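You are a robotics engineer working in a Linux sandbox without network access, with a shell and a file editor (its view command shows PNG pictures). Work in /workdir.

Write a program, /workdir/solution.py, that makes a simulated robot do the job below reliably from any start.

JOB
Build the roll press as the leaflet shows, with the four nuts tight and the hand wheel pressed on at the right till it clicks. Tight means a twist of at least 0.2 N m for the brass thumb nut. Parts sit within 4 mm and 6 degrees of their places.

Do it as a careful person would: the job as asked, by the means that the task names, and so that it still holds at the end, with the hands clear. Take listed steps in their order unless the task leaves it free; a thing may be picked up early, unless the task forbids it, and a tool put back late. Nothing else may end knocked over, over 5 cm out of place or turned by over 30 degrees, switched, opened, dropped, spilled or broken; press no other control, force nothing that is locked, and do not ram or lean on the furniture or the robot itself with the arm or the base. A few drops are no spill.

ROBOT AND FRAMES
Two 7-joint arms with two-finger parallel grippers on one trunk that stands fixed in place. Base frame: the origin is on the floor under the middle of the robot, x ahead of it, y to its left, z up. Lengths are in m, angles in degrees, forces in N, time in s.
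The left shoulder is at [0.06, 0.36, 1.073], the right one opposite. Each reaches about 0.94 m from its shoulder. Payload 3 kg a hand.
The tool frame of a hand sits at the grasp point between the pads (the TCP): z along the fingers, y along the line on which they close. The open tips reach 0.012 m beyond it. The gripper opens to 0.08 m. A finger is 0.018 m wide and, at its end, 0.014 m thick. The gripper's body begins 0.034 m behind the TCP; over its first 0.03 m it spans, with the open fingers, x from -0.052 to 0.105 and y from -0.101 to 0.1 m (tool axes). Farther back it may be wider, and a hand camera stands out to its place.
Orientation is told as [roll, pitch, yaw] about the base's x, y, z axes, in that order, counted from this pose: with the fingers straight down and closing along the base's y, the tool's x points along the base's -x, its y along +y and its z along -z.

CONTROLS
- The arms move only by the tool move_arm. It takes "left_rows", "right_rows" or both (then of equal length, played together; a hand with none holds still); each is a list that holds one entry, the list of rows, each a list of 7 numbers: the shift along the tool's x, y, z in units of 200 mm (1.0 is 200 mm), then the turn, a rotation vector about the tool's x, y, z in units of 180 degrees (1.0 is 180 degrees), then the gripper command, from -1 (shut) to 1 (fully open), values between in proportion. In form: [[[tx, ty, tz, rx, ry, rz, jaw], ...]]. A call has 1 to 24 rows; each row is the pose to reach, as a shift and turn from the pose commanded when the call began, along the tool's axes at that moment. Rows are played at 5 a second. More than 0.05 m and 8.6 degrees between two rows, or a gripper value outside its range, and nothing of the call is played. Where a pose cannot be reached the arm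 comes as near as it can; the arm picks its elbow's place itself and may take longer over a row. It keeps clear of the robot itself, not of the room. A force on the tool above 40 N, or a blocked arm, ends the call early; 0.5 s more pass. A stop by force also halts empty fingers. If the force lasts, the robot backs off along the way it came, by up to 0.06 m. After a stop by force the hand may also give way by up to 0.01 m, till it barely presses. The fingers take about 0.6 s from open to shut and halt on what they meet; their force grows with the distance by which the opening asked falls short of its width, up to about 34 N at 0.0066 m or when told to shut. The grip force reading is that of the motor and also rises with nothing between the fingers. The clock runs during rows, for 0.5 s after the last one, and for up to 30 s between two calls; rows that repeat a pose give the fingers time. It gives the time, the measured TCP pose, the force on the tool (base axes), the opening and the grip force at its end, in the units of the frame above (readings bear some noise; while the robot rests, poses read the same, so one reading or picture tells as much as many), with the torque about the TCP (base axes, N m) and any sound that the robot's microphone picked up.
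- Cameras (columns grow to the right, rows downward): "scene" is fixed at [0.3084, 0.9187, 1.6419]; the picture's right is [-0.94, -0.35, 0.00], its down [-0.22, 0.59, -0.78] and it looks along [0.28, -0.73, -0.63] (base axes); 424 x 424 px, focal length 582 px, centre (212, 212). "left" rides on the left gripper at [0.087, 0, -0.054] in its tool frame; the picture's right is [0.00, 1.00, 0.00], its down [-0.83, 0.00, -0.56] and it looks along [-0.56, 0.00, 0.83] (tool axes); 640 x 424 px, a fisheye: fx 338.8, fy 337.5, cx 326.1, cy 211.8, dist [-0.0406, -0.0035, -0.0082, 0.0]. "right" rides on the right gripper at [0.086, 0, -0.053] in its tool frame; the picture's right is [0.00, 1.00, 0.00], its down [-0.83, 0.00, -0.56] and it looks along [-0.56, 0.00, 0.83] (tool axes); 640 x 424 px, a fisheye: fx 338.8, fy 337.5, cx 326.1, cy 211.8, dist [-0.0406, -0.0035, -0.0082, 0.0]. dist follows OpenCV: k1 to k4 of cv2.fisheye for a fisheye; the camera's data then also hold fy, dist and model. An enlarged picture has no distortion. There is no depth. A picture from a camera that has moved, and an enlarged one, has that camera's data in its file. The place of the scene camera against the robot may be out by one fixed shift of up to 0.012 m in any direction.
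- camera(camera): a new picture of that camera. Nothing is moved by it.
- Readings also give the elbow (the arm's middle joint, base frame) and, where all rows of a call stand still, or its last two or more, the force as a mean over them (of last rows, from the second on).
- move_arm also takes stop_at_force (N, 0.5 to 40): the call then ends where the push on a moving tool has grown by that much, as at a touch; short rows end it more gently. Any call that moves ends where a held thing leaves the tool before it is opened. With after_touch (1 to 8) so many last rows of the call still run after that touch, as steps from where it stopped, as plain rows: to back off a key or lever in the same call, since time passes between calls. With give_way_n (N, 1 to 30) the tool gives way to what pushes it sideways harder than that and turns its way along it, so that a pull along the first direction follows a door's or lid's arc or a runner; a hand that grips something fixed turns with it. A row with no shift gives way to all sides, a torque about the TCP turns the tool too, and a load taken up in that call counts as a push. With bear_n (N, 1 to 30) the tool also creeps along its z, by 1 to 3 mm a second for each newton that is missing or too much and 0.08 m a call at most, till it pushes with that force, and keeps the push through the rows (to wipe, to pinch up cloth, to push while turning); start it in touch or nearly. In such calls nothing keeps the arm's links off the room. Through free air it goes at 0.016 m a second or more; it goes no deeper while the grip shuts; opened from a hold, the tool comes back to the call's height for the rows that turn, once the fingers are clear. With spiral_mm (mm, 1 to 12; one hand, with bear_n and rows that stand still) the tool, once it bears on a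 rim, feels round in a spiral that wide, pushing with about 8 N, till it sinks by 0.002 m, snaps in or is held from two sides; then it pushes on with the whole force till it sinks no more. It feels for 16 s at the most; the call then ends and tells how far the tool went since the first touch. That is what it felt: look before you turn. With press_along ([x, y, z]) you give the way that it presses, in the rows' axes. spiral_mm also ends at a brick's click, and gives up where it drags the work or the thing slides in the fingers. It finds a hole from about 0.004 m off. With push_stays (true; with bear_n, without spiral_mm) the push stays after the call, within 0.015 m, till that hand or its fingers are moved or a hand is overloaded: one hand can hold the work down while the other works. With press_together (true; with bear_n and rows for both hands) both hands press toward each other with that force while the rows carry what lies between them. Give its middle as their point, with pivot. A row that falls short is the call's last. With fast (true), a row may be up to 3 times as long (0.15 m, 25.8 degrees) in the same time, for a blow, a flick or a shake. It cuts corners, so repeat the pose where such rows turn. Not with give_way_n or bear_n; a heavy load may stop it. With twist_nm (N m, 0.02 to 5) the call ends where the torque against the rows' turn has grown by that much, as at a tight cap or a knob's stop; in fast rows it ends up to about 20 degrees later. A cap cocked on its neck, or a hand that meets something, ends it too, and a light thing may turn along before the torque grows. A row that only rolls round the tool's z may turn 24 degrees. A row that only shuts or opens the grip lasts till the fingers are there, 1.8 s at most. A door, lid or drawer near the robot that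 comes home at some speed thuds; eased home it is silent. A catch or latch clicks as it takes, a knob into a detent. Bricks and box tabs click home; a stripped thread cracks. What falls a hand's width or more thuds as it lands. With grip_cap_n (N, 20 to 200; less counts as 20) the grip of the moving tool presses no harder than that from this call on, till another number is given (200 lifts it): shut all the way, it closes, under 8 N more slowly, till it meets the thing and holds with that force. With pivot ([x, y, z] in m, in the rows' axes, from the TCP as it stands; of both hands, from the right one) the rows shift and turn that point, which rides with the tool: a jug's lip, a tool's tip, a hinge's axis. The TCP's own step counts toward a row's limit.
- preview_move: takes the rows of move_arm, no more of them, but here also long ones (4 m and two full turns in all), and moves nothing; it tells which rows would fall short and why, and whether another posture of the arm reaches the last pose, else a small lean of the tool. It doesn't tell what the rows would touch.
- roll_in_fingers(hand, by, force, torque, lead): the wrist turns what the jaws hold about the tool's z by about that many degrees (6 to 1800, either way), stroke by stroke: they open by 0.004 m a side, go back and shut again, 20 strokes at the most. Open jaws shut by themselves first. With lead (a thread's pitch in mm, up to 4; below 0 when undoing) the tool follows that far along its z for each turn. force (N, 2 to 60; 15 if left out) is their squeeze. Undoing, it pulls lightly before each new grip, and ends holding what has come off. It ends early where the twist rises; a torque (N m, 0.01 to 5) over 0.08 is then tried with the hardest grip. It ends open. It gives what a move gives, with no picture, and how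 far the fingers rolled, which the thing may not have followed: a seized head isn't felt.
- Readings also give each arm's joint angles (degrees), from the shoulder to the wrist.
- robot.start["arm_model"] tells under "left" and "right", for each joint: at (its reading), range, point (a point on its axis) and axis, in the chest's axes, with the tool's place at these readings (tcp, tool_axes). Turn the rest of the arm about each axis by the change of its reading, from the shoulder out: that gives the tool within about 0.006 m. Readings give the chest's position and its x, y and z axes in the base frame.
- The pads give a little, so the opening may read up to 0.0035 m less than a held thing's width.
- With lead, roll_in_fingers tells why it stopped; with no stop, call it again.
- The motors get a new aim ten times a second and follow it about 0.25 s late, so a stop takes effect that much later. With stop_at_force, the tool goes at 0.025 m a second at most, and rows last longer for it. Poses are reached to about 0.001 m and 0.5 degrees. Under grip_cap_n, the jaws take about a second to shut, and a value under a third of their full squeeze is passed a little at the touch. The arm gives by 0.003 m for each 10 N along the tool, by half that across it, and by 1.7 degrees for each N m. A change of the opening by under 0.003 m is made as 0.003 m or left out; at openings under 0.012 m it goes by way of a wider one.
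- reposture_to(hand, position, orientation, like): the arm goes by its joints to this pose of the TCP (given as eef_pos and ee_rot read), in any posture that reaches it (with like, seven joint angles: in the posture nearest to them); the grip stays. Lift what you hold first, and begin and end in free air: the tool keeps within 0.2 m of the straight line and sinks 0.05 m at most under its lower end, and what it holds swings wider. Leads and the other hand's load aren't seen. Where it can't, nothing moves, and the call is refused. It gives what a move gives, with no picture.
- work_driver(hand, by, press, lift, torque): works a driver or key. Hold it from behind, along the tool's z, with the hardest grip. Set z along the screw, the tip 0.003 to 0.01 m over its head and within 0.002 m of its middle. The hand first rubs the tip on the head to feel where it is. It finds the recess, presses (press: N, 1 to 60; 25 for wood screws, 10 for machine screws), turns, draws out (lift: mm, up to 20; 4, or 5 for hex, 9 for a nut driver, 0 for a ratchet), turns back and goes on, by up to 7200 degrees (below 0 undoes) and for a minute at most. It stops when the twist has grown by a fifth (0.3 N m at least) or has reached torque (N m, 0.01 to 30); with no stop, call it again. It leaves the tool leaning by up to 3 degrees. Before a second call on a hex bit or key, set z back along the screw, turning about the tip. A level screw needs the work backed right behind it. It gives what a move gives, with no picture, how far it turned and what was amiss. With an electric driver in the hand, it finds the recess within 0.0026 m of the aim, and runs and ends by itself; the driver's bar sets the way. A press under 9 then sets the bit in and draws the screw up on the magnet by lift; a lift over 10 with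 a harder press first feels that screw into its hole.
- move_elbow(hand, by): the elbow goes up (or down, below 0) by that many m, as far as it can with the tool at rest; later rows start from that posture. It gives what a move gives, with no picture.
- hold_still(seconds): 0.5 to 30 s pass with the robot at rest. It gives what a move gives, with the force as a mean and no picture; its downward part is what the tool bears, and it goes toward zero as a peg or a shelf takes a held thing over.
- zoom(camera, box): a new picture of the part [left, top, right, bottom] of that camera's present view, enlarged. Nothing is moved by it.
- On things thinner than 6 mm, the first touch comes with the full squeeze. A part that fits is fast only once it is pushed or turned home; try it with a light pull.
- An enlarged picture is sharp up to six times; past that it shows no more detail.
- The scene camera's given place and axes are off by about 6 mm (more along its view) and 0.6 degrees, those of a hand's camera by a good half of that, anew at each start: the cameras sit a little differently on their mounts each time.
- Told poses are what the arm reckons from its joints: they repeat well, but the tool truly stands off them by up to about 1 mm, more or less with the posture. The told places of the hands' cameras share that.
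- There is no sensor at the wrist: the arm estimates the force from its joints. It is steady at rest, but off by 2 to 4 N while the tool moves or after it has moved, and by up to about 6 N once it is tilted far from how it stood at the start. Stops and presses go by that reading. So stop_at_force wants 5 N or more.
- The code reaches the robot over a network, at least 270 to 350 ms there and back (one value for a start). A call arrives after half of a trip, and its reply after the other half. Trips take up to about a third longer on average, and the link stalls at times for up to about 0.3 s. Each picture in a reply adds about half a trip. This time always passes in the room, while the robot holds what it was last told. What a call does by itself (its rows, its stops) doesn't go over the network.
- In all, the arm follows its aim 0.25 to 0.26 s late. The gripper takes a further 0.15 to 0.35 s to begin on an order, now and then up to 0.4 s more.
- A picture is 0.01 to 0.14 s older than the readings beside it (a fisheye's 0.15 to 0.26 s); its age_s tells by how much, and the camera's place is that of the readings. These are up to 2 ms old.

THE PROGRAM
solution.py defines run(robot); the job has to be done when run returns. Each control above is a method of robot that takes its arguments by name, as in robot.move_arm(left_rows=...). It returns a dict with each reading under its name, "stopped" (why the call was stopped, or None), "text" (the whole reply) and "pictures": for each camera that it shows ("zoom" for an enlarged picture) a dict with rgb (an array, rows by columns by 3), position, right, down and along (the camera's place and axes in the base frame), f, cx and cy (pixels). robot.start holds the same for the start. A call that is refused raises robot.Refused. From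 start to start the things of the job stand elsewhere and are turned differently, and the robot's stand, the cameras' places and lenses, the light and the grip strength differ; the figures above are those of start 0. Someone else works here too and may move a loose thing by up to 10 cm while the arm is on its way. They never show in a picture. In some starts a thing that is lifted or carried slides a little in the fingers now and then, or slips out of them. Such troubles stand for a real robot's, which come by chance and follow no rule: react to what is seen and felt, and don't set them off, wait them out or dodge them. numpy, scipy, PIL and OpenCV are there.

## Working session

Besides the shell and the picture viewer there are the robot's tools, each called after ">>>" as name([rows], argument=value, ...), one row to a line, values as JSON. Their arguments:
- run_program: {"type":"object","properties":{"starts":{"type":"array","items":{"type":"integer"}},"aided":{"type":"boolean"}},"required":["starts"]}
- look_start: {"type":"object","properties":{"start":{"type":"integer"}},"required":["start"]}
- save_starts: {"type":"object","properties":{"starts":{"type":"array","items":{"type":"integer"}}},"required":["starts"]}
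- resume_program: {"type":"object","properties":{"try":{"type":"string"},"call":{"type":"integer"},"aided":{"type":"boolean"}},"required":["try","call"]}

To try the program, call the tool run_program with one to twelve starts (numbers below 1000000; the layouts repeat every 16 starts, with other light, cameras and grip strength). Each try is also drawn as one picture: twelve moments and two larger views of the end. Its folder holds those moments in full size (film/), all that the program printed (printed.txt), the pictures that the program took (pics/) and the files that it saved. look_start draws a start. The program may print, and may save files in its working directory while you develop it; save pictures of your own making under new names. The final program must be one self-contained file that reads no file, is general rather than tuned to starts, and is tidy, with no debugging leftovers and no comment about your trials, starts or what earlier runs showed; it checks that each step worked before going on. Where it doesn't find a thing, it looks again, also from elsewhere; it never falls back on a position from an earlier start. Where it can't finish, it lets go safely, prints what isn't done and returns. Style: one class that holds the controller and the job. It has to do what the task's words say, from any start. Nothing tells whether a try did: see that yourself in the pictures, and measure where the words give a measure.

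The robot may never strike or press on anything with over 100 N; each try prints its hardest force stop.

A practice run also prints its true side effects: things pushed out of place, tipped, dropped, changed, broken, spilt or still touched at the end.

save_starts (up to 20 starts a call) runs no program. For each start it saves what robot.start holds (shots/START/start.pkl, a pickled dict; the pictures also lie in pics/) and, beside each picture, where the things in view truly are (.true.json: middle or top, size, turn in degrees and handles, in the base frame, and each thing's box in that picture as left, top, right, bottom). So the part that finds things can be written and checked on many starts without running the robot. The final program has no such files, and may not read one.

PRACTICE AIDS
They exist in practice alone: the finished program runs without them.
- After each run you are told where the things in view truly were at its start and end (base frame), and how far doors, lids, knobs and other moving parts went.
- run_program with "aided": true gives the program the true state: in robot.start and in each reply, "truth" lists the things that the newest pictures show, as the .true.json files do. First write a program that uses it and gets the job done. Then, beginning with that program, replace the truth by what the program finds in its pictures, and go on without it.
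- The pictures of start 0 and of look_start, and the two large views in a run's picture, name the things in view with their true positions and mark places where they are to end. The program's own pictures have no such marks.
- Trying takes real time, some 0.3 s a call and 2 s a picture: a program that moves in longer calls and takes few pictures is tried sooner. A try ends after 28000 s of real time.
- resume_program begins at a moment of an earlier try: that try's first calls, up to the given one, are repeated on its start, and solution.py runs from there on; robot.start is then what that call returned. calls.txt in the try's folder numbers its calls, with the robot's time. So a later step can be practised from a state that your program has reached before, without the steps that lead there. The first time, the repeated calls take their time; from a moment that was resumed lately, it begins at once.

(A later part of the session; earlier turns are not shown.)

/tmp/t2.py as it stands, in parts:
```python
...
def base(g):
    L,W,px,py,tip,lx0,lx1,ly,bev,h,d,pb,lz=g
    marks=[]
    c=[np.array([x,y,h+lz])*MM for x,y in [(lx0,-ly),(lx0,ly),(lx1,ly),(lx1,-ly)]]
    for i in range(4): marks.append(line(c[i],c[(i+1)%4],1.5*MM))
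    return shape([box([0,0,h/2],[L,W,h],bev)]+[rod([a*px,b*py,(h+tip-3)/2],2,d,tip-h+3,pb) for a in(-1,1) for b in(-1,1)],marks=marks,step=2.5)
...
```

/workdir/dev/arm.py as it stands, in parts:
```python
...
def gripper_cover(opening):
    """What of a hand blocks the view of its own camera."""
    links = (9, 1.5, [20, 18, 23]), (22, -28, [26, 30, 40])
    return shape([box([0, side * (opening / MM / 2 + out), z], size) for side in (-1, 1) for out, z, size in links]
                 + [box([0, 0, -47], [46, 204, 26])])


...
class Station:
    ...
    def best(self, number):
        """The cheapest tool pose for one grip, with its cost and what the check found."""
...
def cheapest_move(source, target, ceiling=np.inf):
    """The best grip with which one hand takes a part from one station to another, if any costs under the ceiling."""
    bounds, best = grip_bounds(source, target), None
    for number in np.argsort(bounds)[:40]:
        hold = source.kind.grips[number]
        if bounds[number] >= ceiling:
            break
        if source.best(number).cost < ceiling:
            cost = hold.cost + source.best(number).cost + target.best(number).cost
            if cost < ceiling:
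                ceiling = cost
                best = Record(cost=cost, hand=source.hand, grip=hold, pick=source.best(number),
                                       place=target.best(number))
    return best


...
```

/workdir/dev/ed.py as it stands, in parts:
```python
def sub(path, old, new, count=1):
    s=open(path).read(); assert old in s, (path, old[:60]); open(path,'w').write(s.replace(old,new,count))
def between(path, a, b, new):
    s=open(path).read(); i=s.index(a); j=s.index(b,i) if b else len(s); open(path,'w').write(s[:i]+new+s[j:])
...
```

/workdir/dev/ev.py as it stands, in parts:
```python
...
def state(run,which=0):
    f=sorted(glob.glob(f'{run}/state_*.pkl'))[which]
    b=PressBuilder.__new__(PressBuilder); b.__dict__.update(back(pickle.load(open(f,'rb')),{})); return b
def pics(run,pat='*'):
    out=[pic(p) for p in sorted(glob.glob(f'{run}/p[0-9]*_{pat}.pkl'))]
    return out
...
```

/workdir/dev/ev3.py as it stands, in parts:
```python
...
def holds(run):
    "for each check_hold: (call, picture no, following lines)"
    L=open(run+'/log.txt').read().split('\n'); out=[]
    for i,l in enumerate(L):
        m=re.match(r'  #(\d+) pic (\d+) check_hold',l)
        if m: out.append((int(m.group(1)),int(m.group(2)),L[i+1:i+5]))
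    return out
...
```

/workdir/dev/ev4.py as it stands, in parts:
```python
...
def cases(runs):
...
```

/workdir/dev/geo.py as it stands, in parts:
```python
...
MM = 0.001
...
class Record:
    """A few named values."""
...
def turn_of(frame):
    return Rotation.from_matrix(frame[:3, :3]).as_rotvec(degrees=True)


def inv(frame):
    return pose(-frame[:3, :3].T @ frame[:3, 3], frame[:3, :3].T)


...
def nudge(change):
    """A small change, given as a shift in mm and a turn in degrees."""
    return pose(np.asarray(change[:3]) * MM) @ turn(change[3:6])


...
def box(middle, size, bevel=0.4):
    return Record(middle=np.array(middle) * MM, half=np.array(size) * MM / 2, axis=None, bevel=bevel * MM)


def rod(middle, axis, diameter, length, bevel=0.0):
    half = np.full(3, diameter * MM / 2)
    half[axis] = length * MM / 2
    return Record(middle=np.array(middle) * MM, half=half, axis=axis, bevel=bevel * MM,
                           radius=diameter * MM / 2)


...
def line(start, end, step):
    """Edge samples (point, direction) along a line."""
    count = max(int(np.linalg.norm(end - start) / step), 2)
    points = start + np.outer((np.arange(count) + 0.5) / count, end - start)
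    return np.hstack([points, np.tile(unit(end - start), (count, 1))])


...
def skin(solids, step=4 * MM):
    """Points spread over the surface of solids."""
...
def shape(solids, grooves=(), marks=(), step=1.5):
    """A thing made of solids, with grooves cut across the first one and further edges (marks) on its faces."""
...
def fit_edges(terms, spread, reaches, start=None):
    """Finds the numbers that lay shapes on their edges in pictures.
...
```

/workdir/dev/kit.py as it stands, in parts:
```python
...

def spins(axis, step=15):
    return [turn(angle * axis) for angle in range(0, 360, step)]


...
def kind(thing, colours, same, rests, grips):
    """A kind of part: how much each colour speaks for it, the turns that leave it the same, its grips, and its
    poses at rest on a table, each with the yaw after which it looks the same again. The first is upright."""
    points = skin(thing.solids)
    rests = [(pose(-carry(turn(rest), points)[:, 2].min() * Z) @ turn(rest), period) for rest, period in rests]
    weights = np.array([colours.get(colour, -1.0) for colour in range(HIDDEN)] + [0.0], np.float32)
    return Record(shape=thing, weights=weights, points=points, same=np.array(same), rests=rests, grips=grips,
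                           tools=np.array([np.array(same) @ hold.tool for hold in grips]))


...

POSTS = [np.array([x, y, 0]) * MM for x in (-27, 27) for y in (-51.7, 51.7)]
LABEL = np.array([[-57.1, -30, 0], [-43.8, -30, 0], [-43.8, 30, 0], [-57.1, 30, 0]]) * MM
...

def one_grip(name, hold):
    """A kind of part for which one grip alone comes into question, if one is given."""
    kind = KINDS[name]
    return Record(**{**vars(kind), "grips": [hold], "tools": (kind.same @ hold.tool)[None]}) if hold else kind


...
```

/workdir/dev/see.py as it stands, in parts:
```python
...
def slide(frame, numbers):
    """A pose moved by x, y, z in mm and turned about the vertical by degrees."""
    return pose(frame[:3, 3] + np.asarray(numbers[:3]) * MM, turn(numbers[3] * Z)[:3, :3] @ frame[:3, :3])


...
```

```bash
cd /workdir; for f in hook.py r_full.py r_quick.py x_nut.py build.py ed.py ev.py sm.py lg.py pc.py ev3.py ev4.py ev5.py; do echo "#### $f"; cat dev/$f; done
```

```text
#### hook.py


# ================================================================ dev only
import pickle, time, sys, traceback
np.set_printoptions(suppress=True, precision=2, linewidth=250)


class Counter:
    def __init__(s, robot):
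        s._r = robot; s.truth = None; s.n = 0; s.start = robot.start; s.Refused = robot.Refused

    def __getattr__(s, k):
        f = getattr(s._r, k)
        def g(**kw):
            s.n += 1
            r = f(**kw)
            s.truth = r.get("truth") if k in ("camera", "zoom") else None
            return r
        return g


def nums(hand, t):
    n = tool_numbers(hand, t); return " ".join(f"{v*1000:.1f}" for v in n[:3]) + " " + " ".join(f"{v:.0f}" for v in n[3:])


def ptxt(p):
    return f"{p.name[:4]}/{p.rest}({p.pose[0,3]*1000:.0f},{p.pose[1,3]*1000:.0f},{heading(p.pose[:3,0]):.0f}) s{p.share:.2f} f{p.fill:.2f}"


import types, io


class Pick(pickle.Pickler):
    def reducer_override(s, o):
        return (types.SimpleNamespace, (), o.__dict__) if type(o).__name__ == "Record" else NotImplemented


def back(o, memo):
    if isinstance(o, types.SimpleNamespace):
        if id(o) not in memo:
            memo[id(o)] = r = Record(); r.__dict__.update({k: back(v, memo) for k, v in o.__dict__.items()})
        return memo[id(o)]
    if isinstance(o, (list, tuple)): return type(o)(back(v, memo) for v in o)
    if isinstance(o, dict): return {k: back(v, memo) for k, v in o.items()}
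    return o


class Dev(PressBuilder):
    def __init__(s, robot):
        s.logf = open("log.txt", "w"); s.npic = 0; s.t0 = time.time()
        super().__init__(Counter(robot))

    def log(s, *a):
        print(*a, file=s.logf, flush=True)

    def tell(s, text):
        s.log("!!", text)

    def order(s, hand, control, /, **kw):
        before = s.aim[hand]
        r = super().order(hand, control, **kw)
        f = sys._getframe(1); names = []
        while f and len(names) < 3:
            if f.f_code.co_name not in ("play", "move", "shift", "order"): names.append(f.f_code.co_name)
            f = f.f_back
        err = ""
        if control == "move_arm":
            row = np.array(kw[hand + "_rows"][0][-1]); want = before @ pose(row[:3] * 0.2) @ turn(row[3:6] * 180)
            err = f"e{(s.tool(hand) - want)[:3, 3] * 1000} {np.linalg.norm(turn_of(inv(want) @ s.tool(hand))):.1f}"
        extra = {k: v for k, v in r.items() if k not in STD and not k.startswith("stopped in") and "joints allow" not in k and "mean force" not in k and "stops so far" not in k}
        s.log(f"  #{s.robot.n} t{r['t']} {hand[0]} {names[0]}<{names[1]} {nums(hand, s.tool(hand))} {err} F{np.array(r[hand+'_contact_force'])} w{s.width(hand)*1000:.1f} q{np.round(r[hand+'_joint angles']).astype(int)}", (r["stopped"] or "")[:110], extra or "")
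        return r

    def picture(s, hand, of=None):
        v = super().picture(hand, of)
        s.npic += 1
        why = sys._getframe(1).f_code.co_name
        d = {k: x for k, x in v.__dict__.items() if k not in ("lab", "rgb", "edges")}
        d.update(png=cv2.imencode(".png", v.rgb[:, :, ::-1])[1], base=s.base.get(hand), built=list(s.built), table=s.table, why=why,
                 held=s.held[hand] and (s.held[hand].name, s.held[hand].pose), mount=s.mount[hand], truth=s.robot.truth)
        pickle.dump(d, open(f"p{s.npic:03d}_{why}.pkl", "wb"))
        s.log(f"  #{s.robot.n} pic {s.npic} {why}")
        return v

    def note_parts(s, view, around=None):
        t = time.process_time(); old = list(s.loose)
        super().note_parts(view, around)
        s.log(f"  saw[{time.process_time()-t:.1f}s]", "; ".join(ptxt(p) for p in s.loose if p.fresh), "| n", len(old), "->", len(s.loose))

    def calibrate(s, hand, guess):
        b = super().calibrate(hand, guess)
        s.log("cal", hand, "guess", guess[:3, 3] * 1000, "base", b[:3, 3] * 1000, round(heading(b[:3, 0]), 2), "fix", s.fix[hand][:3, 3] * 1000, turn_of(s.fix[hand]))
        return b

    def plan(s, name, goals):
        t = time.process_time(); m = super().plan(name, goals)
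        s.log(f" plan[{time.process_time()-t:.1f}s] {name}", m and f"{m.hand} c{m.cost:.0f} w{m.grip.width*1000:.0f} pick {nums(m.hand, m.pick.tool)} -> {'TABLE' if m.goal is None else 'press'} {nums(m.hand, m.place.tool)}")
        return m

    def check_hold(s, hand):
        old = s.held[hand].pose
        r = super().check_hold(hand)
        d = s.held[hand].pose @ inv(old)
        s.log("  hold", s.held[hand].name, d[:3, 3] * 1000, turn_of(d), f"s{s.held[hand].share:.2f}")
        return r

    def seen_at(s, view, name, goal):
        r = super().seen_at(view, name, goal); s.log("  seen", name, round(r[0], 2), round(r[1] * 1000, 1)); return r

    def snapshot(s, tag):
        d = {k: v for k, v in s.__dict__.items() if k not in ("robot", "logf", "read", "lens")}
        d["lens"] = {h: Record(**{k: x for k, x in v.__dict__.items() if k not in ("lab", "rgb", "edges")}) for h, v in s.lens.items()}
        Pick(open(f"state_{s.robot.n:04d}_{tag}.pkl", "wb")).dump(d)

    def fit_one(s, name, goals):
        s.log(f"== {name} #{s.robot.n} t{s.read['t']} real{time.time()-s.t0:.0f}"); s.snapshot(name[:4])
        return super().fit_one(name, goals)

    def tighten(s, goal):
        s.log(f"== tighten #{s.robot.n} t{s.read['t']} real{time.time()-s.t0:.0f}"); s.snapshot("tight")
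        if sum(n == "nut" for n, _ in s.built) > s.NUTS: return
        return super().tighten(goal)

    NUTS = 4
    PROBE = False

    def shift(s, hand, by, **kw):
        if s.PROBE and sys._getframe(1).f_code.co_name == "spin_nut":
            jaw = s.jaw[hand]; s.set_jaws(hand, 0, rows=4); T = []; t0 = s.tool(hand)
            for k in range(12):
                r = PressBuilder.order(s, hand, "move_arm", **{hand + "_rows": [[[0, 0, 0, 0, 0, (0.25 if k else 0) / 180, -1]] * 3]})
                T.append((round(turn_of(inv(t0) @ s.tool(hand))[2], 1), r[hand + "_wrist_torque"][2], r.get("heard", "")))
                if abs(T[-1][1] - T[0][1]) > 0.55: break
            s.log("  probe", r[hand + "_grasp_force"], " ".join(f"{a}:{b}{c}" for a, b, c in T)); s.set_jaws(hand, jaw, rows=4)
        return super().shift(hand, by, **kw)


STD = {'stopped', 'text', 't', 'chest position', 'chest axes', 'pictures', 'truth'} | {h + k for h in SIDES for k in ('_eef_pos', '_ee_rot', '_contact_force', '_wrist_torque', '_grip_width', '_grasp_force', '_joint angles', '_elbow')}
#### r_full.py


def run(robot):
    d = Dev(robot)
    try:
        d.build()
    except Exception:
        d.log(traceback.format_exc()); print("error")
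    d.log(f"END t{d.read['t']} real{time.time()-d.t0:.0f}")
#### r_quick.py


def run(robot):
    d = Dev(robot); d.NUTS = 1; d.PROBE = True
    try:
        d.build()
    except Exception:
        d.log(traceback.format_exc()); print("error")
    d.log(f"END t{d.read['t']} real{time.time()-d.t0:.0f}")
#### x_nut.py


def run(robot):
    hand = "right"; out = open("log.txt", "w")
    def log(*a): print(*a, file=out, flush=True)
    def nut():
        r = robot.camera(camera=hand)
        c = [t for t in r["truth"] if "nut" in t["name"] and abs(t["centre"][0] - 0.807) < 0.01 and abs(t["centre"][1] + 0.152) < 0.01]
        return c and (c[0]["centre"][2], c[0]["yaw"], c[0]["foot_top_z"])
    def show(tag, r):
        log(tag, r["t"], np.round(np.array(r[hand + "_eef_pos"]) * 1000, 1), round(r[hand + "_ee_rot"][2], 1), "T", r[hand + "_wrist_torque"][2], "w", r[hand + "_grip_width"], r[hand + "_grasp_force"],
            r.get("fingers rolled", ""), r.get("strokes", ""), r.get("heard", ""), (r["stopped"] or "")[:90], nut())
    def rows(turns, jaw, **kw):
        return robot.move_arm(**{hand + "_rows": [[[0, 0, 0, 0, 0, a / 180, jaw] for a in turns]]}, **kw)
    log(nut())
    for k in range(4):
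        r = robot.roll_in_fingers(hand=hand, by=1800, lead=1.25, torque=0.32, force=35); show("roll", r)
        if r["stopped"]: break
    log(r["text"][:900])
    for t in (0.15, 0.2, 0.25, 0.3, 0.4, 0.5, 0.6):
        show("shut", rows([0] * 5, -1))
        r = rows([2 * k for k in range(1, 16)], -1, twist_nm=t); show(f"twist {t}", r)
        rows([0] * 4, -0.05)
    log(r["text"][:900])
#### build.py
import sys
parts=['geo','kit','see','arm','main']+sys.argv[1:]
open('/workdir/solution.py','w').write(''.join(open(f'/workdir/dev/{p}.py').read() for p in parts))
#### ed.py
def sub(path, old, new, count=1):
    s=open(path).read(); assert old in s, (path, old[:60]); open(path,'w').write(s.replace(old,new,count))
def between(path, a, b, new):
    s=open(path).read(); i=s.index(a); j=s.index(b,i) if b else len(s); open(path,'w').write(s[:i]+new+s[j:])
M,H,A,K,S,G=('/workdir/dev/%s.py'%n for n in ('main','hook','arm','kit','see','geo'))
#### ev.py
from types import SimpleNamespace
import sys,pickle,glob,os,time
sys.path.insert(0,'/workdir/dev')
src=''.join(open(f'/workdir/dev/{p}.py').read() for p in ['geo','kit','see','arm','main'])
exec(compile(src,'sol','exec'))
np.set_printoptions(suppress=True,precision=2,linewidth=220)
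from off import tile
PAL=np.array([[150,150,150],[20,20,20],[255,255,255],[30,140,200],[0,0,230],[230,80,0],[0,240,240],[120,120,0],[255,200,255],[60,0,60]],np.uint8)
def pic(path):
    d=pickle.load(open(path,'rb')); v=SimpleNamespace(**d)
    v.rgb=cv2.imdecode(v.png,1)[:,:,::-1].copy(); v.lab=cv2.cvtColor(v.rgb.astype(np.float32)/255,cv2.COLOR_RGB2Lab); v.path=path; v.edges=edge_maps(v.lab)
    return v
def state(run,which=0):
    f=sorted(glob.glob(f'{run}/state_*.pkl'))[which]
    b=PressBuilder.__new__(PressBuilder); b.__dict__.update(back(pickle.load(open(f,'rb')),{})); return b
def pics(run,pat='*'):
    out=[pic(p) for p in sorted(glob.glob(f'{run}/p[0-9]*_{pat}.pkl'))]
    return out
def draw(view,items,scale=1,crop=None,names=None,covers=()):
    im=cv2.resize(view.rgb[:,:,::-1],None,fx=scale,fy=scale,interpolation=cv2.INTER_CUBIC); allp=[]
    for k,(thing,frame) in enumerate(items):
        _,px,_=lay_edges(view,thing,inv(view.eye)@frame,covers); allp.append(px)
        for p in px: cv2.circle(im,tuple(np.round(((p+0.5)*scale-0.5)*16).astype(int)),8,(0,255,0),-1,cv2.LINE_AA,4)
        if names and len(px): cv2.putText(im,names[k],tuple((px.max(0)*scale).astype(int)),0,0.45,(255,0,255),1,cv2.LINE_AA)
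    if crop:
        p=np.vstack(allp)*scale; lo=np.maximum(p.min(0)-crop,0).astype(int); hi=(p.max(0)+crop).astype(int); im=im[lo[1]:hi[1],lo[0]:hi[0]]
    return im
def labim(l): return PAL[l][::-1,::-1].copy()
KIND={'black saddle block':'saddle','bronze middle block':'middle','silver cap block':'cap','red die spring':'spring','brass thumb nut':'nut','short steel roll':'short roll','long drive roll':'long roll','black hand wheel':'wheel'}

def back(o, memo):
    if isinstance(o, SimpleNamespace):
        if id(o) not in memo:
            memo[id(o)] = r = Record(); r.__dict__.update({k: back(v, memo) for k, v in o.__dict__.items()})
        return memo[id(o)]
    if isinstance(o, (list, tuple)): return type(o)(back(v, memo) for v in o)
    if isinstance(o, dict): return {k: back(v, memo) for k, v in o.items()}
    return o
#### sm.py
import sys,re
# compact summary of a log: python3 dev/sm.py [-v] runs/...
v='-v' in sys.argv
for run in [a for a in sys.argv[1:] if a!='-v']:
    L=open(run+'/log.txt').read().split('\n'); out=[]; cur=None
    for l in L:
        s=l.strip()
        if s.startswith('=='):
            m=s.split(); cur=[f'{m[1][:4]}{[x for x in m if x[0]=="#"][0]}'],[]; out.append(cur); cur[0].append('')
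        elif cur is None:
            if s.startswith('!!') or 'Error' in s: print(run,s[:150])
        elif s.startswith('plan'):
            m=re.match(r'plan\[.*?\] (.*?) (left|right) c(\d+) w(\d+) pick (\S+) (\S+) (\S+) (\S+) (\S+) (\S+) -> (\w+) (\S+) (\S+) (\S+) (\S+) (\S+) (\S+)',s)
            if m:
                g=m.groups(); h=lambda a,b:round((float(a)**2+float(b)**2)**.5)
                cur[0][1]=f'{g[1][0]}c{g[2]} l{h(g[8],g[9])}>{h(g[15],g[16])}'+('T' if g[10]=='TABLE' else '')
                if g[10]=='TABLE': cur[1].append('TABLE')
            else: cur[1].append('noplan')
        elif s.startswith('!!'): cur[1].append(s[2:90])
        elif s.startswith('seen') and v: cur[0].append(re.sub(r'\s+',' ',s.split(None,2)[2] if 'roll' not in s else s.split(None,3)[3]))
        elif s.startswith('hold') and v: cur[0].append('h'+re.sub(r'\s+',' ',s[s.index('['):]))
        elif 'Error' in s or s.startswith('END'): cur[1].append(s[:120])
        elif s.startswith('#') and ('stopped in' in s or 'out of reach' in s or 'heard' in s or 'left the tool' in s):
            m=s.split(); what='heard '+s.split("'heard': ")[1][:20] if 'heard' in s else 'reach' if 'out of reach' in s else 'stop'
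            cur[1].append(f'{m[0]}{m[3].split("<")[0]}:{what}')
    print(run[5:]+':',(' | ' if not v else '\n  ').join(' '.join(a+b) for a,b in out if v or b or (a[1] and int(re.search(r'c(\d+)',a[1]).group(1))>70)))
#### lg.py
import sys,re
# lg.py run a b [pattern]: compact log lines of calls a..b
run,a,b=sys.argv[1],int(sys.argv[2]),int(sys.argv[3]); pat=sys.argv[4] if len(sys.argv)>4 else ''
n=0
for l in open(f'/workdir/runs/{run}/log.txt'):
    m=re.search(r'#(\d+)',l)
    if m: n=int(m.group(1))
    if a<=n<=b and re.search(pat,l) and ' pic ' not in l:
        l=re.sub(r' t\d+\.\d','',l); l=re.sub(r'<\w+','',l); l=re.sub(r' q\[[^]]*\]','',l) if '-q' not in sys.argv else l
        l=re.sub(r'stopped in row (\d+) \(\w+ hand\): the force on the tool.*',r'STOP\1',l); l=re.sub(r'\[ +','[',l)
        l=re.sub(r'(\d\.\d)\d',r'\1',l) if 'hold' not in l and 'saw' not in l and 'seen' not in l else l
        print(re.sub(r' +',' ',l).strip()[:230])
#### pc.py
# pc.py run:call ... -> v/a.png with the first picture at or after each call
exec(open('/workdir/dev/ev.py').read())
import re
ims=[]; sc=float(os.environ.get('SC',0.66))
for a in sys.argv[1:]:
    run,call=a.split(':'); L=open(f'runs/{run}/log.txt').read()
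    c,n=next((int(c),int(n)) for c,n in re.findall(r'#(\d+) pic (\d+)',L) if int(c)>=int(call))
    f=glob.glob(f'runs/{run}/p{n:03d}_*')[0]; v=pic(f); im=np.zeros((424,640,3),np.uint8); h,w=v.rgb.shape[:2]; im[:h,:w]=v.rgb[:424,:640,::-1]
    im=cv2.resize(im,None,fx=sc,fy=sc,interpolation=cv2.INTER_AREA); cv2.putText(im,f'{run[9:]} #{c} {os.path.basename(f)[:-4]}',(3,14),0,0.45,(0,255,255),1); ims.append(im)
    if os.environ.get('T'): print(c,[(t['name'].split()[-2:],t['centre'],t['tilt']) for t in v.truth if re.search(os.environ['T'],t['name'])])
k=int(1300//ims[0].shape[1])
while len(ims)%k and len(ims)>k: ims.append(ims[0]*0)
cv2.imwrite('v/a.png',np.vstack([np.hstack(ims[i:i+k]) for i in range(0,len(ims),k)]))
#### ev3.py
exec(open('/workdir/dev/ev.py').read())
import re
def truth_near(v,name,at):
    c=[t for t in (v.truth or []) if KIND.get(t.get('name'))==name]
    if not c: return None
    return min(c,key=lambda t:np.linalg.norm(np.array(t['centre'])-at))
def holds(run):
    "for each check_hold: (call, picture no, following lines)"
    L=open(run+'/log.txt').read().split('\n'); out=[]
    for i,l in enumerate(L):
        m=re.match(r'  #(\d+) pic (\d+) check_hold',l)
        if m: out.append((int(m.group(1)),int(m.group(2)),L[i+1:i+5]))
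    return out
if __name__=='__main__':
  for run in sys.argv[2:]:
    prev=None
    for call,n,nxt in holds(run):
        v=pic(f'{run}/p{n:03d}_check_hold.pkl'); name,held=v.held
        if not re.search(sys.argv[1],name) or 'feel_in' not in ''.join(nxt[:2]): continue
        t=truth_near(v,name,v.tool[:3,3]); 
        stop=[l for l in nxt[:3] if 'stopped in' in l]
        first=prev is None or call-prev>4; prev=call
        def z(l): return re.search(r'feel_in\S+ (\S+ \S+ \S+ \S+ \S+ \S+) e(\[.*?\]).*?F(\[.*?\])',l).groups()
        try: g=z(nxt[2])
        except Exception: g=('?','','')
        if first: print(run[9:],call,name[:4],re.sub(r'\s+',' ',nxt[0][nxt[0].index('['):]).replace('[ ','['),'tilt',t and t['tilt'],'|','STOP' if stop else 'ok',g[0],re.sub(r'\s+',' ',g[2]),end=' ' if stop else '\n'); open_=bool(stop)
        else:
            print('S%s'%g[0].split()[2] if stop else 'ok',end=' ' if stop else '\n')
#### ev4.py
_n=__name__; __name__='lib'; exec(open('/workdir/dev/ev3.py').read()); __name__=_n
# error of hold fits against the truth, by kind (tool axes)
import collections
class Off(PressBuilder):
    def picture(s,hand,of=None): return s.v
    def width(s,hand): return s.v.opening
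    def has_slipped(s,hand): return False
def cases(runs):
  for run in runs:
    prev=None; b=state(run,1); b.__class__=Off
    for call,n,nxt in holds(run):
        first=prev is None or call-prev>4; prev=call
        if not first: continue
        v=pic(f'{run}/p{n:03d}_check_hold.pkl'); name,held=v.held
        t=truth_near(v,name,v.tool[:3,3])
        if not t or np.linalg.norm(t['centre']-v.tool[:3,3])>0.05: continue
        b.v=v; b.built=v.built; b.held={v.hand:Record(name=name,pose=held,grip=Record(width=v.opening))}
        true_base=np.array([0.78,round(v.base[1,3],1),0.78]); off=v.base[:3,3]-true_base
        yield run,call,b,v,name,held,t,np.array(t['centre'])+off
if __name__=='__main__':
  E=collections.defaultdict(list)
  for run,call,b,v,name,held,t,true in cases(sys.argv[1:]):
        b.check_hold(v.hand); load=b.held[v.hand]; est=v.tool@load.pose; nom=v.tool@held
        mid=np.array([0,-9.5*MM*(name=='long roll'),0])
        R=v.tool[:3,:3].T; e=R@(carry(est,mid)-true)/MM; n=R@(carry(nom,mid)-true)/MM
        tilt=lambda f: tipping(KINDS[name],f) if 'roll' not in name else abs(np.degrees(np.arcsin(f[2,1])))
        E[name].append([*e,*n,tilt(est)-t['tilt'],tilt(nom)-t['tilt']])
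        if name!='wheel' and (np.linalg.norm(e)>2.6 or ('roll' not in name and abs(tilt(est)-t['tilt'])>4)): print(run[9:],call,os.path.basename(v.path)[:4],name,'est',e.round(1),'nom',n.round(1),'tilt est/nom/true',round(tilt(est)),round(tilt(nom)),t['tilt'],'s%.2f'%load.share)
  for k,a in E.items(): a=np.array(a); print(k,len(a),'median',np.median(a,0),'mad',1.48*np.median(abs(a-np.median(a,0)),0))
#### ev5.py
_n=__name__; __name__='lib'; exec(open('/workdir/dev/ev4.py').read()); __name__=_n
def make(sx,sy,h,px,py,dia,tip,bev,lab):
    posts=[np.array([x,y,0]) for x in (-px,px) for y in (-py,py)]
    L=np.array([[-57.1,-30,0],[-43.8,-30,0],[-43.8,30,0],[-57.1,30,0]])*MM*lab
    return shape([box([0,0,-h/2],[sx,sy,h],bev)]+[rod(p+(tip-68)*Z,2,dia,136,0.95) for p in posts],marks=[line(a,b,2.5*MM) for a,b in zip(L,np.roll(L,1,0))],step=2.5)
models={'old':(119.3,169.2,40.7,27,51.7,7.75,130.3,4.3,1),'scaled':(120,170.1,40.9,27.15,52,7.8,131,4.3,1.0055),'true':(120,170,40,27,52,7.9,130,4.3,1.005)}
for tag in sys.argv[1].split(','):
    B=make(*models[tag]); E=[];Bs=[];H=[]
    for run in sys.argv[2:]:
        b=state(run,1); fixes={}; bases={}; P=pics(run,'calibrate')
        for hand in SIDES:
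            guess=b.base[hand]
            terms=[(v,B,lambda n,told=v.told: inv(told@nudge(n[:6]))@slide(guess,n[6:]),[(gripper_cover(v.opening),inv(b.mount[hand]))]) for v in P if v.hand==hand]
            n,hits=fit_edges(terms,[4,4,6,.5,.5,.5,30,30,30,10],[3,2,1.5,1,1,1],start=[*(b.fix[hand][:3,3]/MM),*turn_of(b.fix[hand]),0,0,0,0])
            fixes[hand]=nudge(n[:6]); bases[hand]=slide(guess,n[6:]); Bs.append((bases[hand][:3,3]-[.78,round(guess[1,3],1),.78])/MM*[1,SIDES[hand],1]); H.append(np.mean([h.mean() for h in hits]))
        for _,call,b,v,name,held,t,true in cases([run]):
            if name not in('middle','cap','nut'): continue
            v.eye=v.told@fixes[v.hand]; true=true-v.base[:3,3]+bases[v.hand][:3,3]
            b.check_hold(v.hand); E.append(v.tool[:3,:3].T@((v.tool@b.held[v.hand].pose)[:3,3]-true)/MM)
    E=np.array(E); print(tag,'hits %.3f'%np.mean(H),'base',np.mean(Bs,0),np.std(Bs,0),'hold',np.median(E,0),1.48*np.median(abs(E-np.median(E,0)),0),flush=True)
```

View /workdir/start0/pics/000_scene.png

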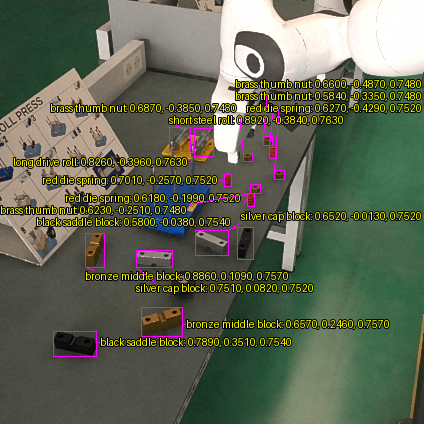

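```bash
cd /workdir; cp -r dev /tmp/dev_010; cat > /tmp/e.py <<'EOF'
exec(open('/workdir/dev/ed.py').read())
between(K,'POSTS = [','def one_grip','''POSTS = [np.array([x, y, 0]) * MM for x in (-27.1, 27.1) for y in (-52, 52)]
BASE = shape([box([0, 0, -20.85], [120, 170.1, 40.9], 4.3)]
             + [rod(post / MM + 62.6 * Z, 2, 7.8, 136, 0.95) for post in POSTS],
             marks=[oblong([-50.7, 0, -0.4], 13.4, 60.3, 2.5)], step=2.5)
POST_POINTS = np.array([post + (POST_TIP - drop * MM) * Z for post in POSTS for drop in (2, 25, 50, 80)])
BASE_POINTS = np.vstack([skin(BASE.solids[:1], 8 * MM), skin(BASE.solids[1:], 6 * MM),
                         oblong([0, 0, -1], 120, 170, 2)[:, :3]])


''')
sub(K,'def spins(axis','''def oblong(middle, length, width, step):
    corners = (middle + np.array([[-1, -1, 0], [1, -1, 0], [1, 1, 0], [-1, 1, 0]]) * [length, width, 0] / 2) * MM
    return np.vstack([line(start, end, step * MM) for start, end in zip(corners, np.roll(corners, 1, 0))])


def spins(axis''')
sub(K,'''    return Record(shape=thing, weights=weights, points=points, same=np.array(same), rests=rests, grips=grips,
                           tools=''','''    return Record(shape=thing, weights=weights, points=points, same=np.array(same), rests=rests, grips=grips,
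                  tools=''')
sub(G,'''    return Record(middle=np.array(middle) * MM, half=half, axis=axis, bevel=bevel * MM,
                           radius=diameter * MM / 2)''','''    return Record(middle=np.array(middle) * MM, half=half, axis=axis, bevel=bevel * MM, radius=diameter * MM / 2)''')
sub(A,'''                best = Record(cost=cost, hand=source.hand, grip=hold, pick=source.best(number),
                                       place=target.best(number))''','''                best = Record(cost=cost, hand=source.hand, grip=hold, pick=source.best(number),
                              place=target.best(number))''')
EOF
python3 /tmp/e.py; grep -n "to_rays" dev/*.py | grep -v "^dev/geo"; cat runs/011_start4/log.txt | cut -c1-330; python3 dev/lg.py 010_start7 0 400 'plan|let_go|feel_in|hold|seen|!!' | grep -n -A12 "plan.*long roll" | head -30
```

```text
(0.908, 24.0, [0.9, 0.916])
roll 761.4 [ 807.2 -150.8  911.5] -90.1 T -0.14 w 0.0399 0.1 1050.0 7   (0.904, 50.0, [0.896, 0.912])
roll 824.8 [ 807.1 -150.5  910.7] -90.7 T -0.05 w 0.0396 0.1 900.0 6   (0.901, -135.0, [0.893, 0.909])
roll 861.5 [ 806.9 -150.3  910.2] 98.6 T -0.1 w 0.0388 0.1 209.0 4  the twist at the wrist rose to the torque asked for (0.9, -2.0, [0.892, 0.908])
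t: 861.5
left_eef_pos: [0.5989, 0.7004, 1.0201]
left_ee_rot: [-0.3, 0.0, 20.0]
left_contact_force: [0.6, -0.9, -0.5]
left_mean force: [0.59, -0.85, -0.41]
left_wrist_torque: [0.21, -0.14, -0.14]
left_grip_width: 0.0359
left_grasp_force: 0.1
left_joint angles: [-3.4, 20.9, -32.5, 101.9, 13.0, 61.0, -20.5]
left_elbow: [0.2351, 0.415, 1.344]
right_eef_pos: [0.8069, -0.1503, 0.9102]
right_ee_rot: [-0.2, 0.2, 98.6]
right_contact_force: [1.5, 0.4, 2.2]
right_mean force: [1.37, 0.41, 2.06]
right_wrist_torque: [-0.11, 0.33, -0.1]
right_grip_width: 0.0388
right_grasp_force: 0.1
right_joint angles: [6.0, 54.3, 16.5, 60.4, -14.8, 66.9, -76.9]
right_elbow: [0.3588, -0.3051, 1.1928]
chest position: [-0.0001, 0.0001, 1.0729]
chest axes: [[1.0, 0.0, 0.0], [0.0, 1.0, 0.0], [0.0, 0.0, 1.0]]
fingers rolled: 209.0
strokes: 4
stopped: the twist at the wrist rose to the torque asked for
shut 864.2 [ 806.9 -150.3  910.3] 98.8 T -0.02 w 0.0246 43.0     (0.9, -2.0, [0.892, 0.908])
twist 0.15 865.8 [ 806.9 -150.3  910.3] 98.7 T -0.19 w 0.0246 42.8    stopped in row 2 (right hand): the torque grew by the amount asked; the commanded pose is  (0.9, -3.0, [0.892, 0.908])
shut 870.7 [ 806.9 -150.2  910.3] 99.0 T -0.06 w 0.0246 43.1     (0.9, -3.0, [0.892, 0.908])
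twist 0.2 872.4 [ 806.9 -150.3  910.3] 98.4 T -0.17 w 0.0246 43.2    stopped in row 2 (right hand): the torque grew by the amount asked; the commanded pose is  (0.9, -4.0, [0.892, 0.908])
shut 877.1 [ 806.9 -150.3  910.2] 98.7 T 0.02 w 0.0246 43.0     (0.9, -4.0, [0.892, 0.908])
twist 0.25 878.8 [ 806.9 -150.3  910.2] 98.1 T -0.05 w 0.0246 42.9    stopped in row 2 (right hand): the torque grew by the amount asked; the commanded pose is  (0.9, -5.0, [0.892, 0.908])
shut 883.2 [ 806.9 -150.3  910.3] 98.4 T 0.04 w 0.0245 43.4     (0.9, -5.0, [0.892, 0.908])
twist 0.3 884.9 [ 806.9 -150.3  910.3] 97.7 T -0.11 w 0.0246 42.5    stopped in row 2 (right hand): the torque grew by the amount asked; the commanded pose is  (0.9, -5.0, [0.892, 0.908])
shut 889.6 [ 806.9 -150.3  910.3] 97.9 T -0.03 w 0.0245 43.0     (0.9, -5.0, [0.892, 0.908])
twist 0.4 892.0 [ 806.9 -150.1  910.3] 93.8 T -0.01 w 0.0247 42.6    stopped in row 4 (right hand): the torque grew by the amount asked; the commanded pose is  (0.9, -7.0, [0.892, 0.908])
shut 896.8 [ 806.9 -150.2  910.3] 94.2 T 0.07 w 0.0246 42.8     (0.9, -7.0, [0.892, 0.908])
twist 0.5 901.9 [ 806.9 -150.3  910.3] 64.5 T 0.3 w 0.0246 42.7     (0.9, -8.0, [0.892, 0.908])
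shut 906.4 [ 806.9 -150.3  910.3] 63.9 T -0.09 w 0.0246 43.2     (0.9, -8.0, [0.892, 0.908])
twist 0.6 911.9 [ 807.  -150.3  910.3] 34.6 T 0.29 w 0.0245 43.0     (0.9, -9.0, [0.892, 0.908])
t: 911.9
left_eef_pos: [0.5989, 0.7004, 1.0201]
left_ee_rot: [-0.3, 0.0, 20.0]
left_contact_force: [0.8, -0.6, -0.5]
left_wrist_torque: [0.17, -0.15, -0.13]
left_grip_width: 0.0359
left_grasp_force: 0.1
left_joint angles: [-3.4, 20.8, -32.5, 101.9, 13.0, 61.0, -20.5]
left_elbow: [0.2351, 0.415, 1.344]
right_eef_pos: [0.807, -0.1503, 0.9103]
right_ee_rot: [0.0, -0.1, 34.6]
right_contact_force: [1.1, 0.6, 0.1]
right_wrist_torque: [-0.19, 0.4, 0.29]
right_grip_width: 0.0245
right_grasp_force: 43.0
right_joint angles: [11.8, 53.4, 6.5, 60.4, -5.7, 66.4, -16.6]
right_elbow: [0.3539, -0.2891, 1.1948]
right joints allow a turn about the tool's z of: [140.0, -200.0]
chest position: [-0.0001, 0.0001, 1.0729]
chest axes: [[1.0, 0.0, 0.0], [0.0, 1.0, 0.0], [0.0, 0.0, 1.0]]
44:plan[3.3s] long roll right c136 w34 pick 788.7 -115.1 769.4 126 9 4 -> press 775.1 200.9 847.2 95 11 -49
45-hold long roll [0.34 1.15 0.13] [-0.09 1.34 0.18] s0.82
46-#131 r feel_in 775.0 201.9 938.3 95 13 -48 e[-0.8 0.7 -0.4] 0.2 F[-2.8 -0.2 -7.9] w33.5
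47-#132 r feel_in 774.9 201.4 847.8 95 13 -48 e[-0.9 0.2 0.9] 0.2 F[-1.1 2.3 -6.6] w33.5
48-#133 r set_jaws 775.1 200.9 848.0 95 13 -47 e[-0.4 -0.3 0.8] 0.1 F[-1.7 0.1 1.7] w40.4
49-#134 r let_go 776.0 201.8 961.6 95 13 -47 e[0.5 0.6 -0.2 ] 0.1 F[-0.8 -0.1 -2.4] w40.6
50-seen long roll 0.34 2.1
51-seen long roll 0.43 69.0
52-seen long roll 0.51 91.6
53-seen long roll 0.33 0.5
54-!! setback: the long roll is not at its place
55-!! setback: no long roll is to be seen
56-!! setback: no long roll is to be seen
```

```bash
cd /workdir; cat > dev/ev6.py <<'EOF'
# collects hold cases with cameras recalibrated on the present BASE model -> /tmp/holds.pkl
_n=__name__; __name__='lib'; exec(open('/workdir/dev/ev4.py').read()); __name__=_n
def recal(run):
    b=state(run,1); fixes={}; bases={}; P=pics(run,'calibrate')
    for hand in SIDES:
        guess=b.base[hand]
        terms=[(v,BASE,lambda n,told=v.told: inv(told@nudge(n[:6]))@slide(guess,n[6:]),[(gripper_cover(v.opening),inv(b.mount[hand]))]) for v in P if v.hand==hand]
        n,hits=fit_edges(terms,[4,4,6,.5,.5,.5,30,30,30,10],[3,2,1.5,1,1,1],start=[*(b.fix[hand][:3,3]/MM),*turn_of(b.fix[hand]),0,0,0,0])
        fixes[hand]=nudge(n[:6]); bases[hand]=slide(guess,n[6:])
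    return fixes,bases
if __name__=='__main__':
    out=[]; C={}
    for run in sys.argv[1:]:
        fixes,bases=C[run]=recal(run)
        print(run,[((bases[h][:3,3]-[.78,round(bases[h][1,3],1),.78])/MM).round(1) for h in SIDES],flush=True)
        for _,call,b,v,name,held,t,true in cases([run]):
            out.append(dict(run=run,call=call,path=v.path,name=name,held=held,t=t,true=true-v.base[:3,3]+bases[v.hand][:3,3],eye=v.told@fixes[v.hand],base=bases[v.hand]))
    pickle.dump((out,C),open('/tmp/holds.pkl','wb')); print(len(out))
EOF
OMP_NUM_THREADS=1 python3 dev/ev6.py runs/010_* runs/009_*
```

```text
(no output)
```

```bash
cd /workdir; sed -i "2s/.*/_m=__name__; __name__='lib'; exec(open('\/workdir\/dev\/ev4.py').read()); __name__=_m/" dev/ev6.py; time OMP_NUM_THREADS=1 python3 dev/ev6.py runs/010_* runs/009_*; grep -h "plan.*roll" runs/01*/log.txt runs/00[789]*/log.txt | cut -c1-130
```

```text
runs/010_start1 [array([ 0.2, -0.6, -0.7]), array([-0.7, -0.2,  0. ])]
runs/010_start10 [array([ 0.2,  0.8, -0. ]), array([ 0.3, -0.4,  0.3])]
runs/010_start11 [array([-0.8,  0.1, -0.7]), array([ 0.3, -0.4,  0.7])]
runs/010_start3 [array([-0.1,  0.7, -0.3]), array([0.2, 1.2, 0.4])]
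runs/010_start4 [array([ 0.7, -0.3, -0.5]), array([-0.2,  0.4, -0.2])]
runs/010_start5 [array([-0.5, -0. , -0.3]), array([ 0.7,  0. , -0.1])]
runs/010_start6 [array([ 0.3,  0.7, -0.4]), array([ 1. , -0.2,  0.6])]
runs/010_start7 [array([-0.5, -0.4, -0.5]), array([-0. ,  1. ,  0.4])]
runs/010_start8 [array([-0.5,  0.3,  0.6]), array([ 0.2, -0.3,  0.3])]
runs/010_start9 [array([ 0.4, -0.2, -0.3]), array([ 1.1, -0.8,  1. ])]
runs/009_start0 [array([ 0.6, -0.7, -0.1]), array([ 0. , -1.3,  0.8])]
runs/009_start2 [array([-0.2, -0.2, -0.2]), array([-0.8,  0.4,  0.5])]
runs/009_start5 [array([-0.5, -0.1, -0.2]), array([ 0.8,  0.1, -0.4])]
217
 plan[2.3s] short roll right c41 w34 pick 766.6 -207.9 765.0 80 0 -0 -> press 778.0 90.7 809.6 90 0 -34
 plan[2.6s] long roll right c42 w34 pick 701.3 -197.3 765.0 80 0 -0 -> press 777.9 90.7 844.5 90 0 -36
 plan[5.5s] short roll right c46 w34 pick 807.7 -297.0 769.4 81 0 -0 -> press 779.6 -9.4 814.1 90 0 -6
 plan[0.9s] long roll right c34 w34 pick 744.6 -278.7 759.3 82 10 -1 -> press 780.1 -0.4 845.1 91 10 -4
 plan[5.1s] long roll right c72 w34 pick 743.5 -275.6 763.3 82 10 -1 -> press 776.1 -0.4 847.5 266 -11 -44
 plan[5.4s] long roll right c54 w34 pick 660.6 -198.7 759.3 -90 0 6 -> press 780.0 -9.4 845.1 90 0 -6
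 plan[0.3s] long roll right c18 w34 pick 660.0 -216.4 759.3 90 0 -0 -> press 780.0 -9.4 845.1 90 0 -6
 plan[4.6s] long roll right c55 w34 pick 710.0 -183.2 759.3 93 0 -0 -> press 779.1 -9.4 844.8 90 0 -36
 plan[0.2s] short roll right c18 w34 pick 810.2 -366.8 765.4 95 0 -0 -> press 780.2 -100.4 810.6 90 0 -0
 plan[0.2s] long roll right c17 w34 pick 745.5 -381.5 765.4 95 0 -0 -> press 780.2 -109.4 845.6 90 0 -0
 plan[59.2s] short roll right c211 w34 pick 912.6 -247.9 772.4 134 -24 -29 -> TABLE 713.4 -194.7 766.3 89 -38 -3
 plan[1.7s] short roll right c120 w34 pick 907.3 -259.2 769.0 99 3 -20 -> press 779.5 -7.8 814.2 90 -0 -6
 plan[0.6s] long roll right c25 w34 pick 845.0 -270.4 765.4 99 1 -4 -> press 779.8 -7.8 845.2 90 -0 -8
 plan[2.2s] short roll right c36 w34 pick 870.4 -409.2 765.0 83 -1 -12 -> press 779.7 -99.6 809.7 90 0 -0
 plan[0.2s] long roll right c17 w34 pick 803.5 -409.7 765.0 83 0 -0 -> press 779.7 -108.6 844.7 90 0 -0
 plan[5.1s] short roll right c47 w34 pick 814.1 -218.8 769.1 108 0 -0 -> press 779.9 -9.0 813.7 90 -0 -6
 plan[0.4s] long roll right c21 w34 pick 751.6 -239.5 765.1 108 0 -0 -> press 780.3 -9.0 844.8 90 -0 -6
 plan[5.7s] short roll right c50 w34 pick 857.5 -308.5 769.4 97 1 -8 -> press 780.3 -9.2 814.5 90 0 -6
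 plan[0.3s] long roll right c21 w34 pick 794.2 -316.5 765.4 96 0 -0 -> press 780.6 -9.2 845.5 90 0 -8
 plan[4.4s] short roll right c106 w34 pick 840.9 -76.5 765.3 -54 7 -10 -> TABLE 662.0 -142.0 759.3 90 0 -0
 plan[0.3s] short roll left c20 w34 pick 661.9 -142.0 759.3 -90 -0 -4 -> press 779.4 199.7 809.4 -90 0 -0
 plan[3.3s] long roll right c136 w34 pick 788.7 -115.1 769.4 126 9 4 -> press 775.1 200.9 847.2 95 11 -49
 plan[2.4s] short roll right c42 w34 pick 796.0 -218.5 765.7 87 0 -0 -> press 778.9 90.6 809.8 90 0 -34
 plan[2.6s] long roll right c42 w34 pick 730.6 -215.5 765.7 87 0 -0 -> press 778.9 90.6 844.8 90 0 -36
 plan[5.0s] short roll right c46 w34 pick 738.6 -246.2 769.7 78 0 -0 -> press 780.3 -9.9 814.9 90 -0 -6
 plan[4.3s] short roll right c42 w34 pick 802.6 -260.2 769.7 78 0 -0 -> press 780.3 -9.9 814.9 90 -0 -6
 plan[0.3s] long roll right c20 w34 pick 739.0 -246.8 765.7 78 0 -0 -> press 780.7 -9.9 845.9 90 -0 -6
 plan[4.1s] short roll right c52 w34 pick 890.7 -385.7 765.7 92 0 -16 -> press 779.9 -101.2 810.7 90 0 -0
 plan[2.6s] short roll right c45 w34 pick 891.2 -385.8 765.7 91 0 -16 -> press 779.9 -101.2 810.7 90 0 -0
 plan[0.1s] long roll right c16 w34 pick 825.9 -386.3 765.7 91 0 -0 -> press 779.9 -101.2 845.7 90 0 -0
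 plan[0.1s] long roll right c10 w34 pick 826.2 -386.6 765.7 90 0 -0 -> press 779.9 -101.2 845.7 90 0 -0
 plan[1.8s] short roll right c67 w34 pick 905.6 -344.9 765.4 97 2 -16 -> press 779.1 -99.6 810.4 90 0 -0
 plan[1.6s] short roll right c63 w34 pick 905.6 -345.6 769.3 97 2 -16 -> press 779.1 -99.6 814.4 90 0 -0
 plan[0.1s] long roll right c17 w34 pick 841.5 -352.4 765.5 97 0 -2 -> press 779.1 -99.6 845.4 90 0 -0
 plan[0.1s] long roll right c11 w34 pick 842.0 -353.0 765.5 96 0 -2 -> press 779.1 -99.6 845.4 90 0 -0
 plan[5.6s] short roll right c44 w34 pick 811.2 -210.3 765.0 108 0 -0 -> press 780.5 0.1 809.4 90 -0 -6
 plan[5.1s] short roll right c38 w34 pick 811.2 -211.7 765.0 108 0 -0 -> press 780.5 0.1 809.4 90 -0 -6
 plan[8.5s] short roll right c38 w34 pick 633.2 151.8 758.9 90 0 -0 -> press 780.5 0.1 809.4 90 -0 -6
 plan[5.3s] short roll right c42 w34 pick 646.5 -225.8 758.9 59 1 2 -> press 780.5 0.1 809.4 90 -0 -6
 plan[4.6s] short roll right c38 w34 pick 646.4 -226.0 758.9 60 1 2 -> press 780.5 0.1 809.4 90 -0 -6
 plan[8.5s] short roll right c38 w34 pick 636.0 133.5 758.9 90 0 -0 -> press 780.5 0.1 809.4 90 -0 -6
real	0m33.376s
user	0m32.447s
sys	0m1.036s
```

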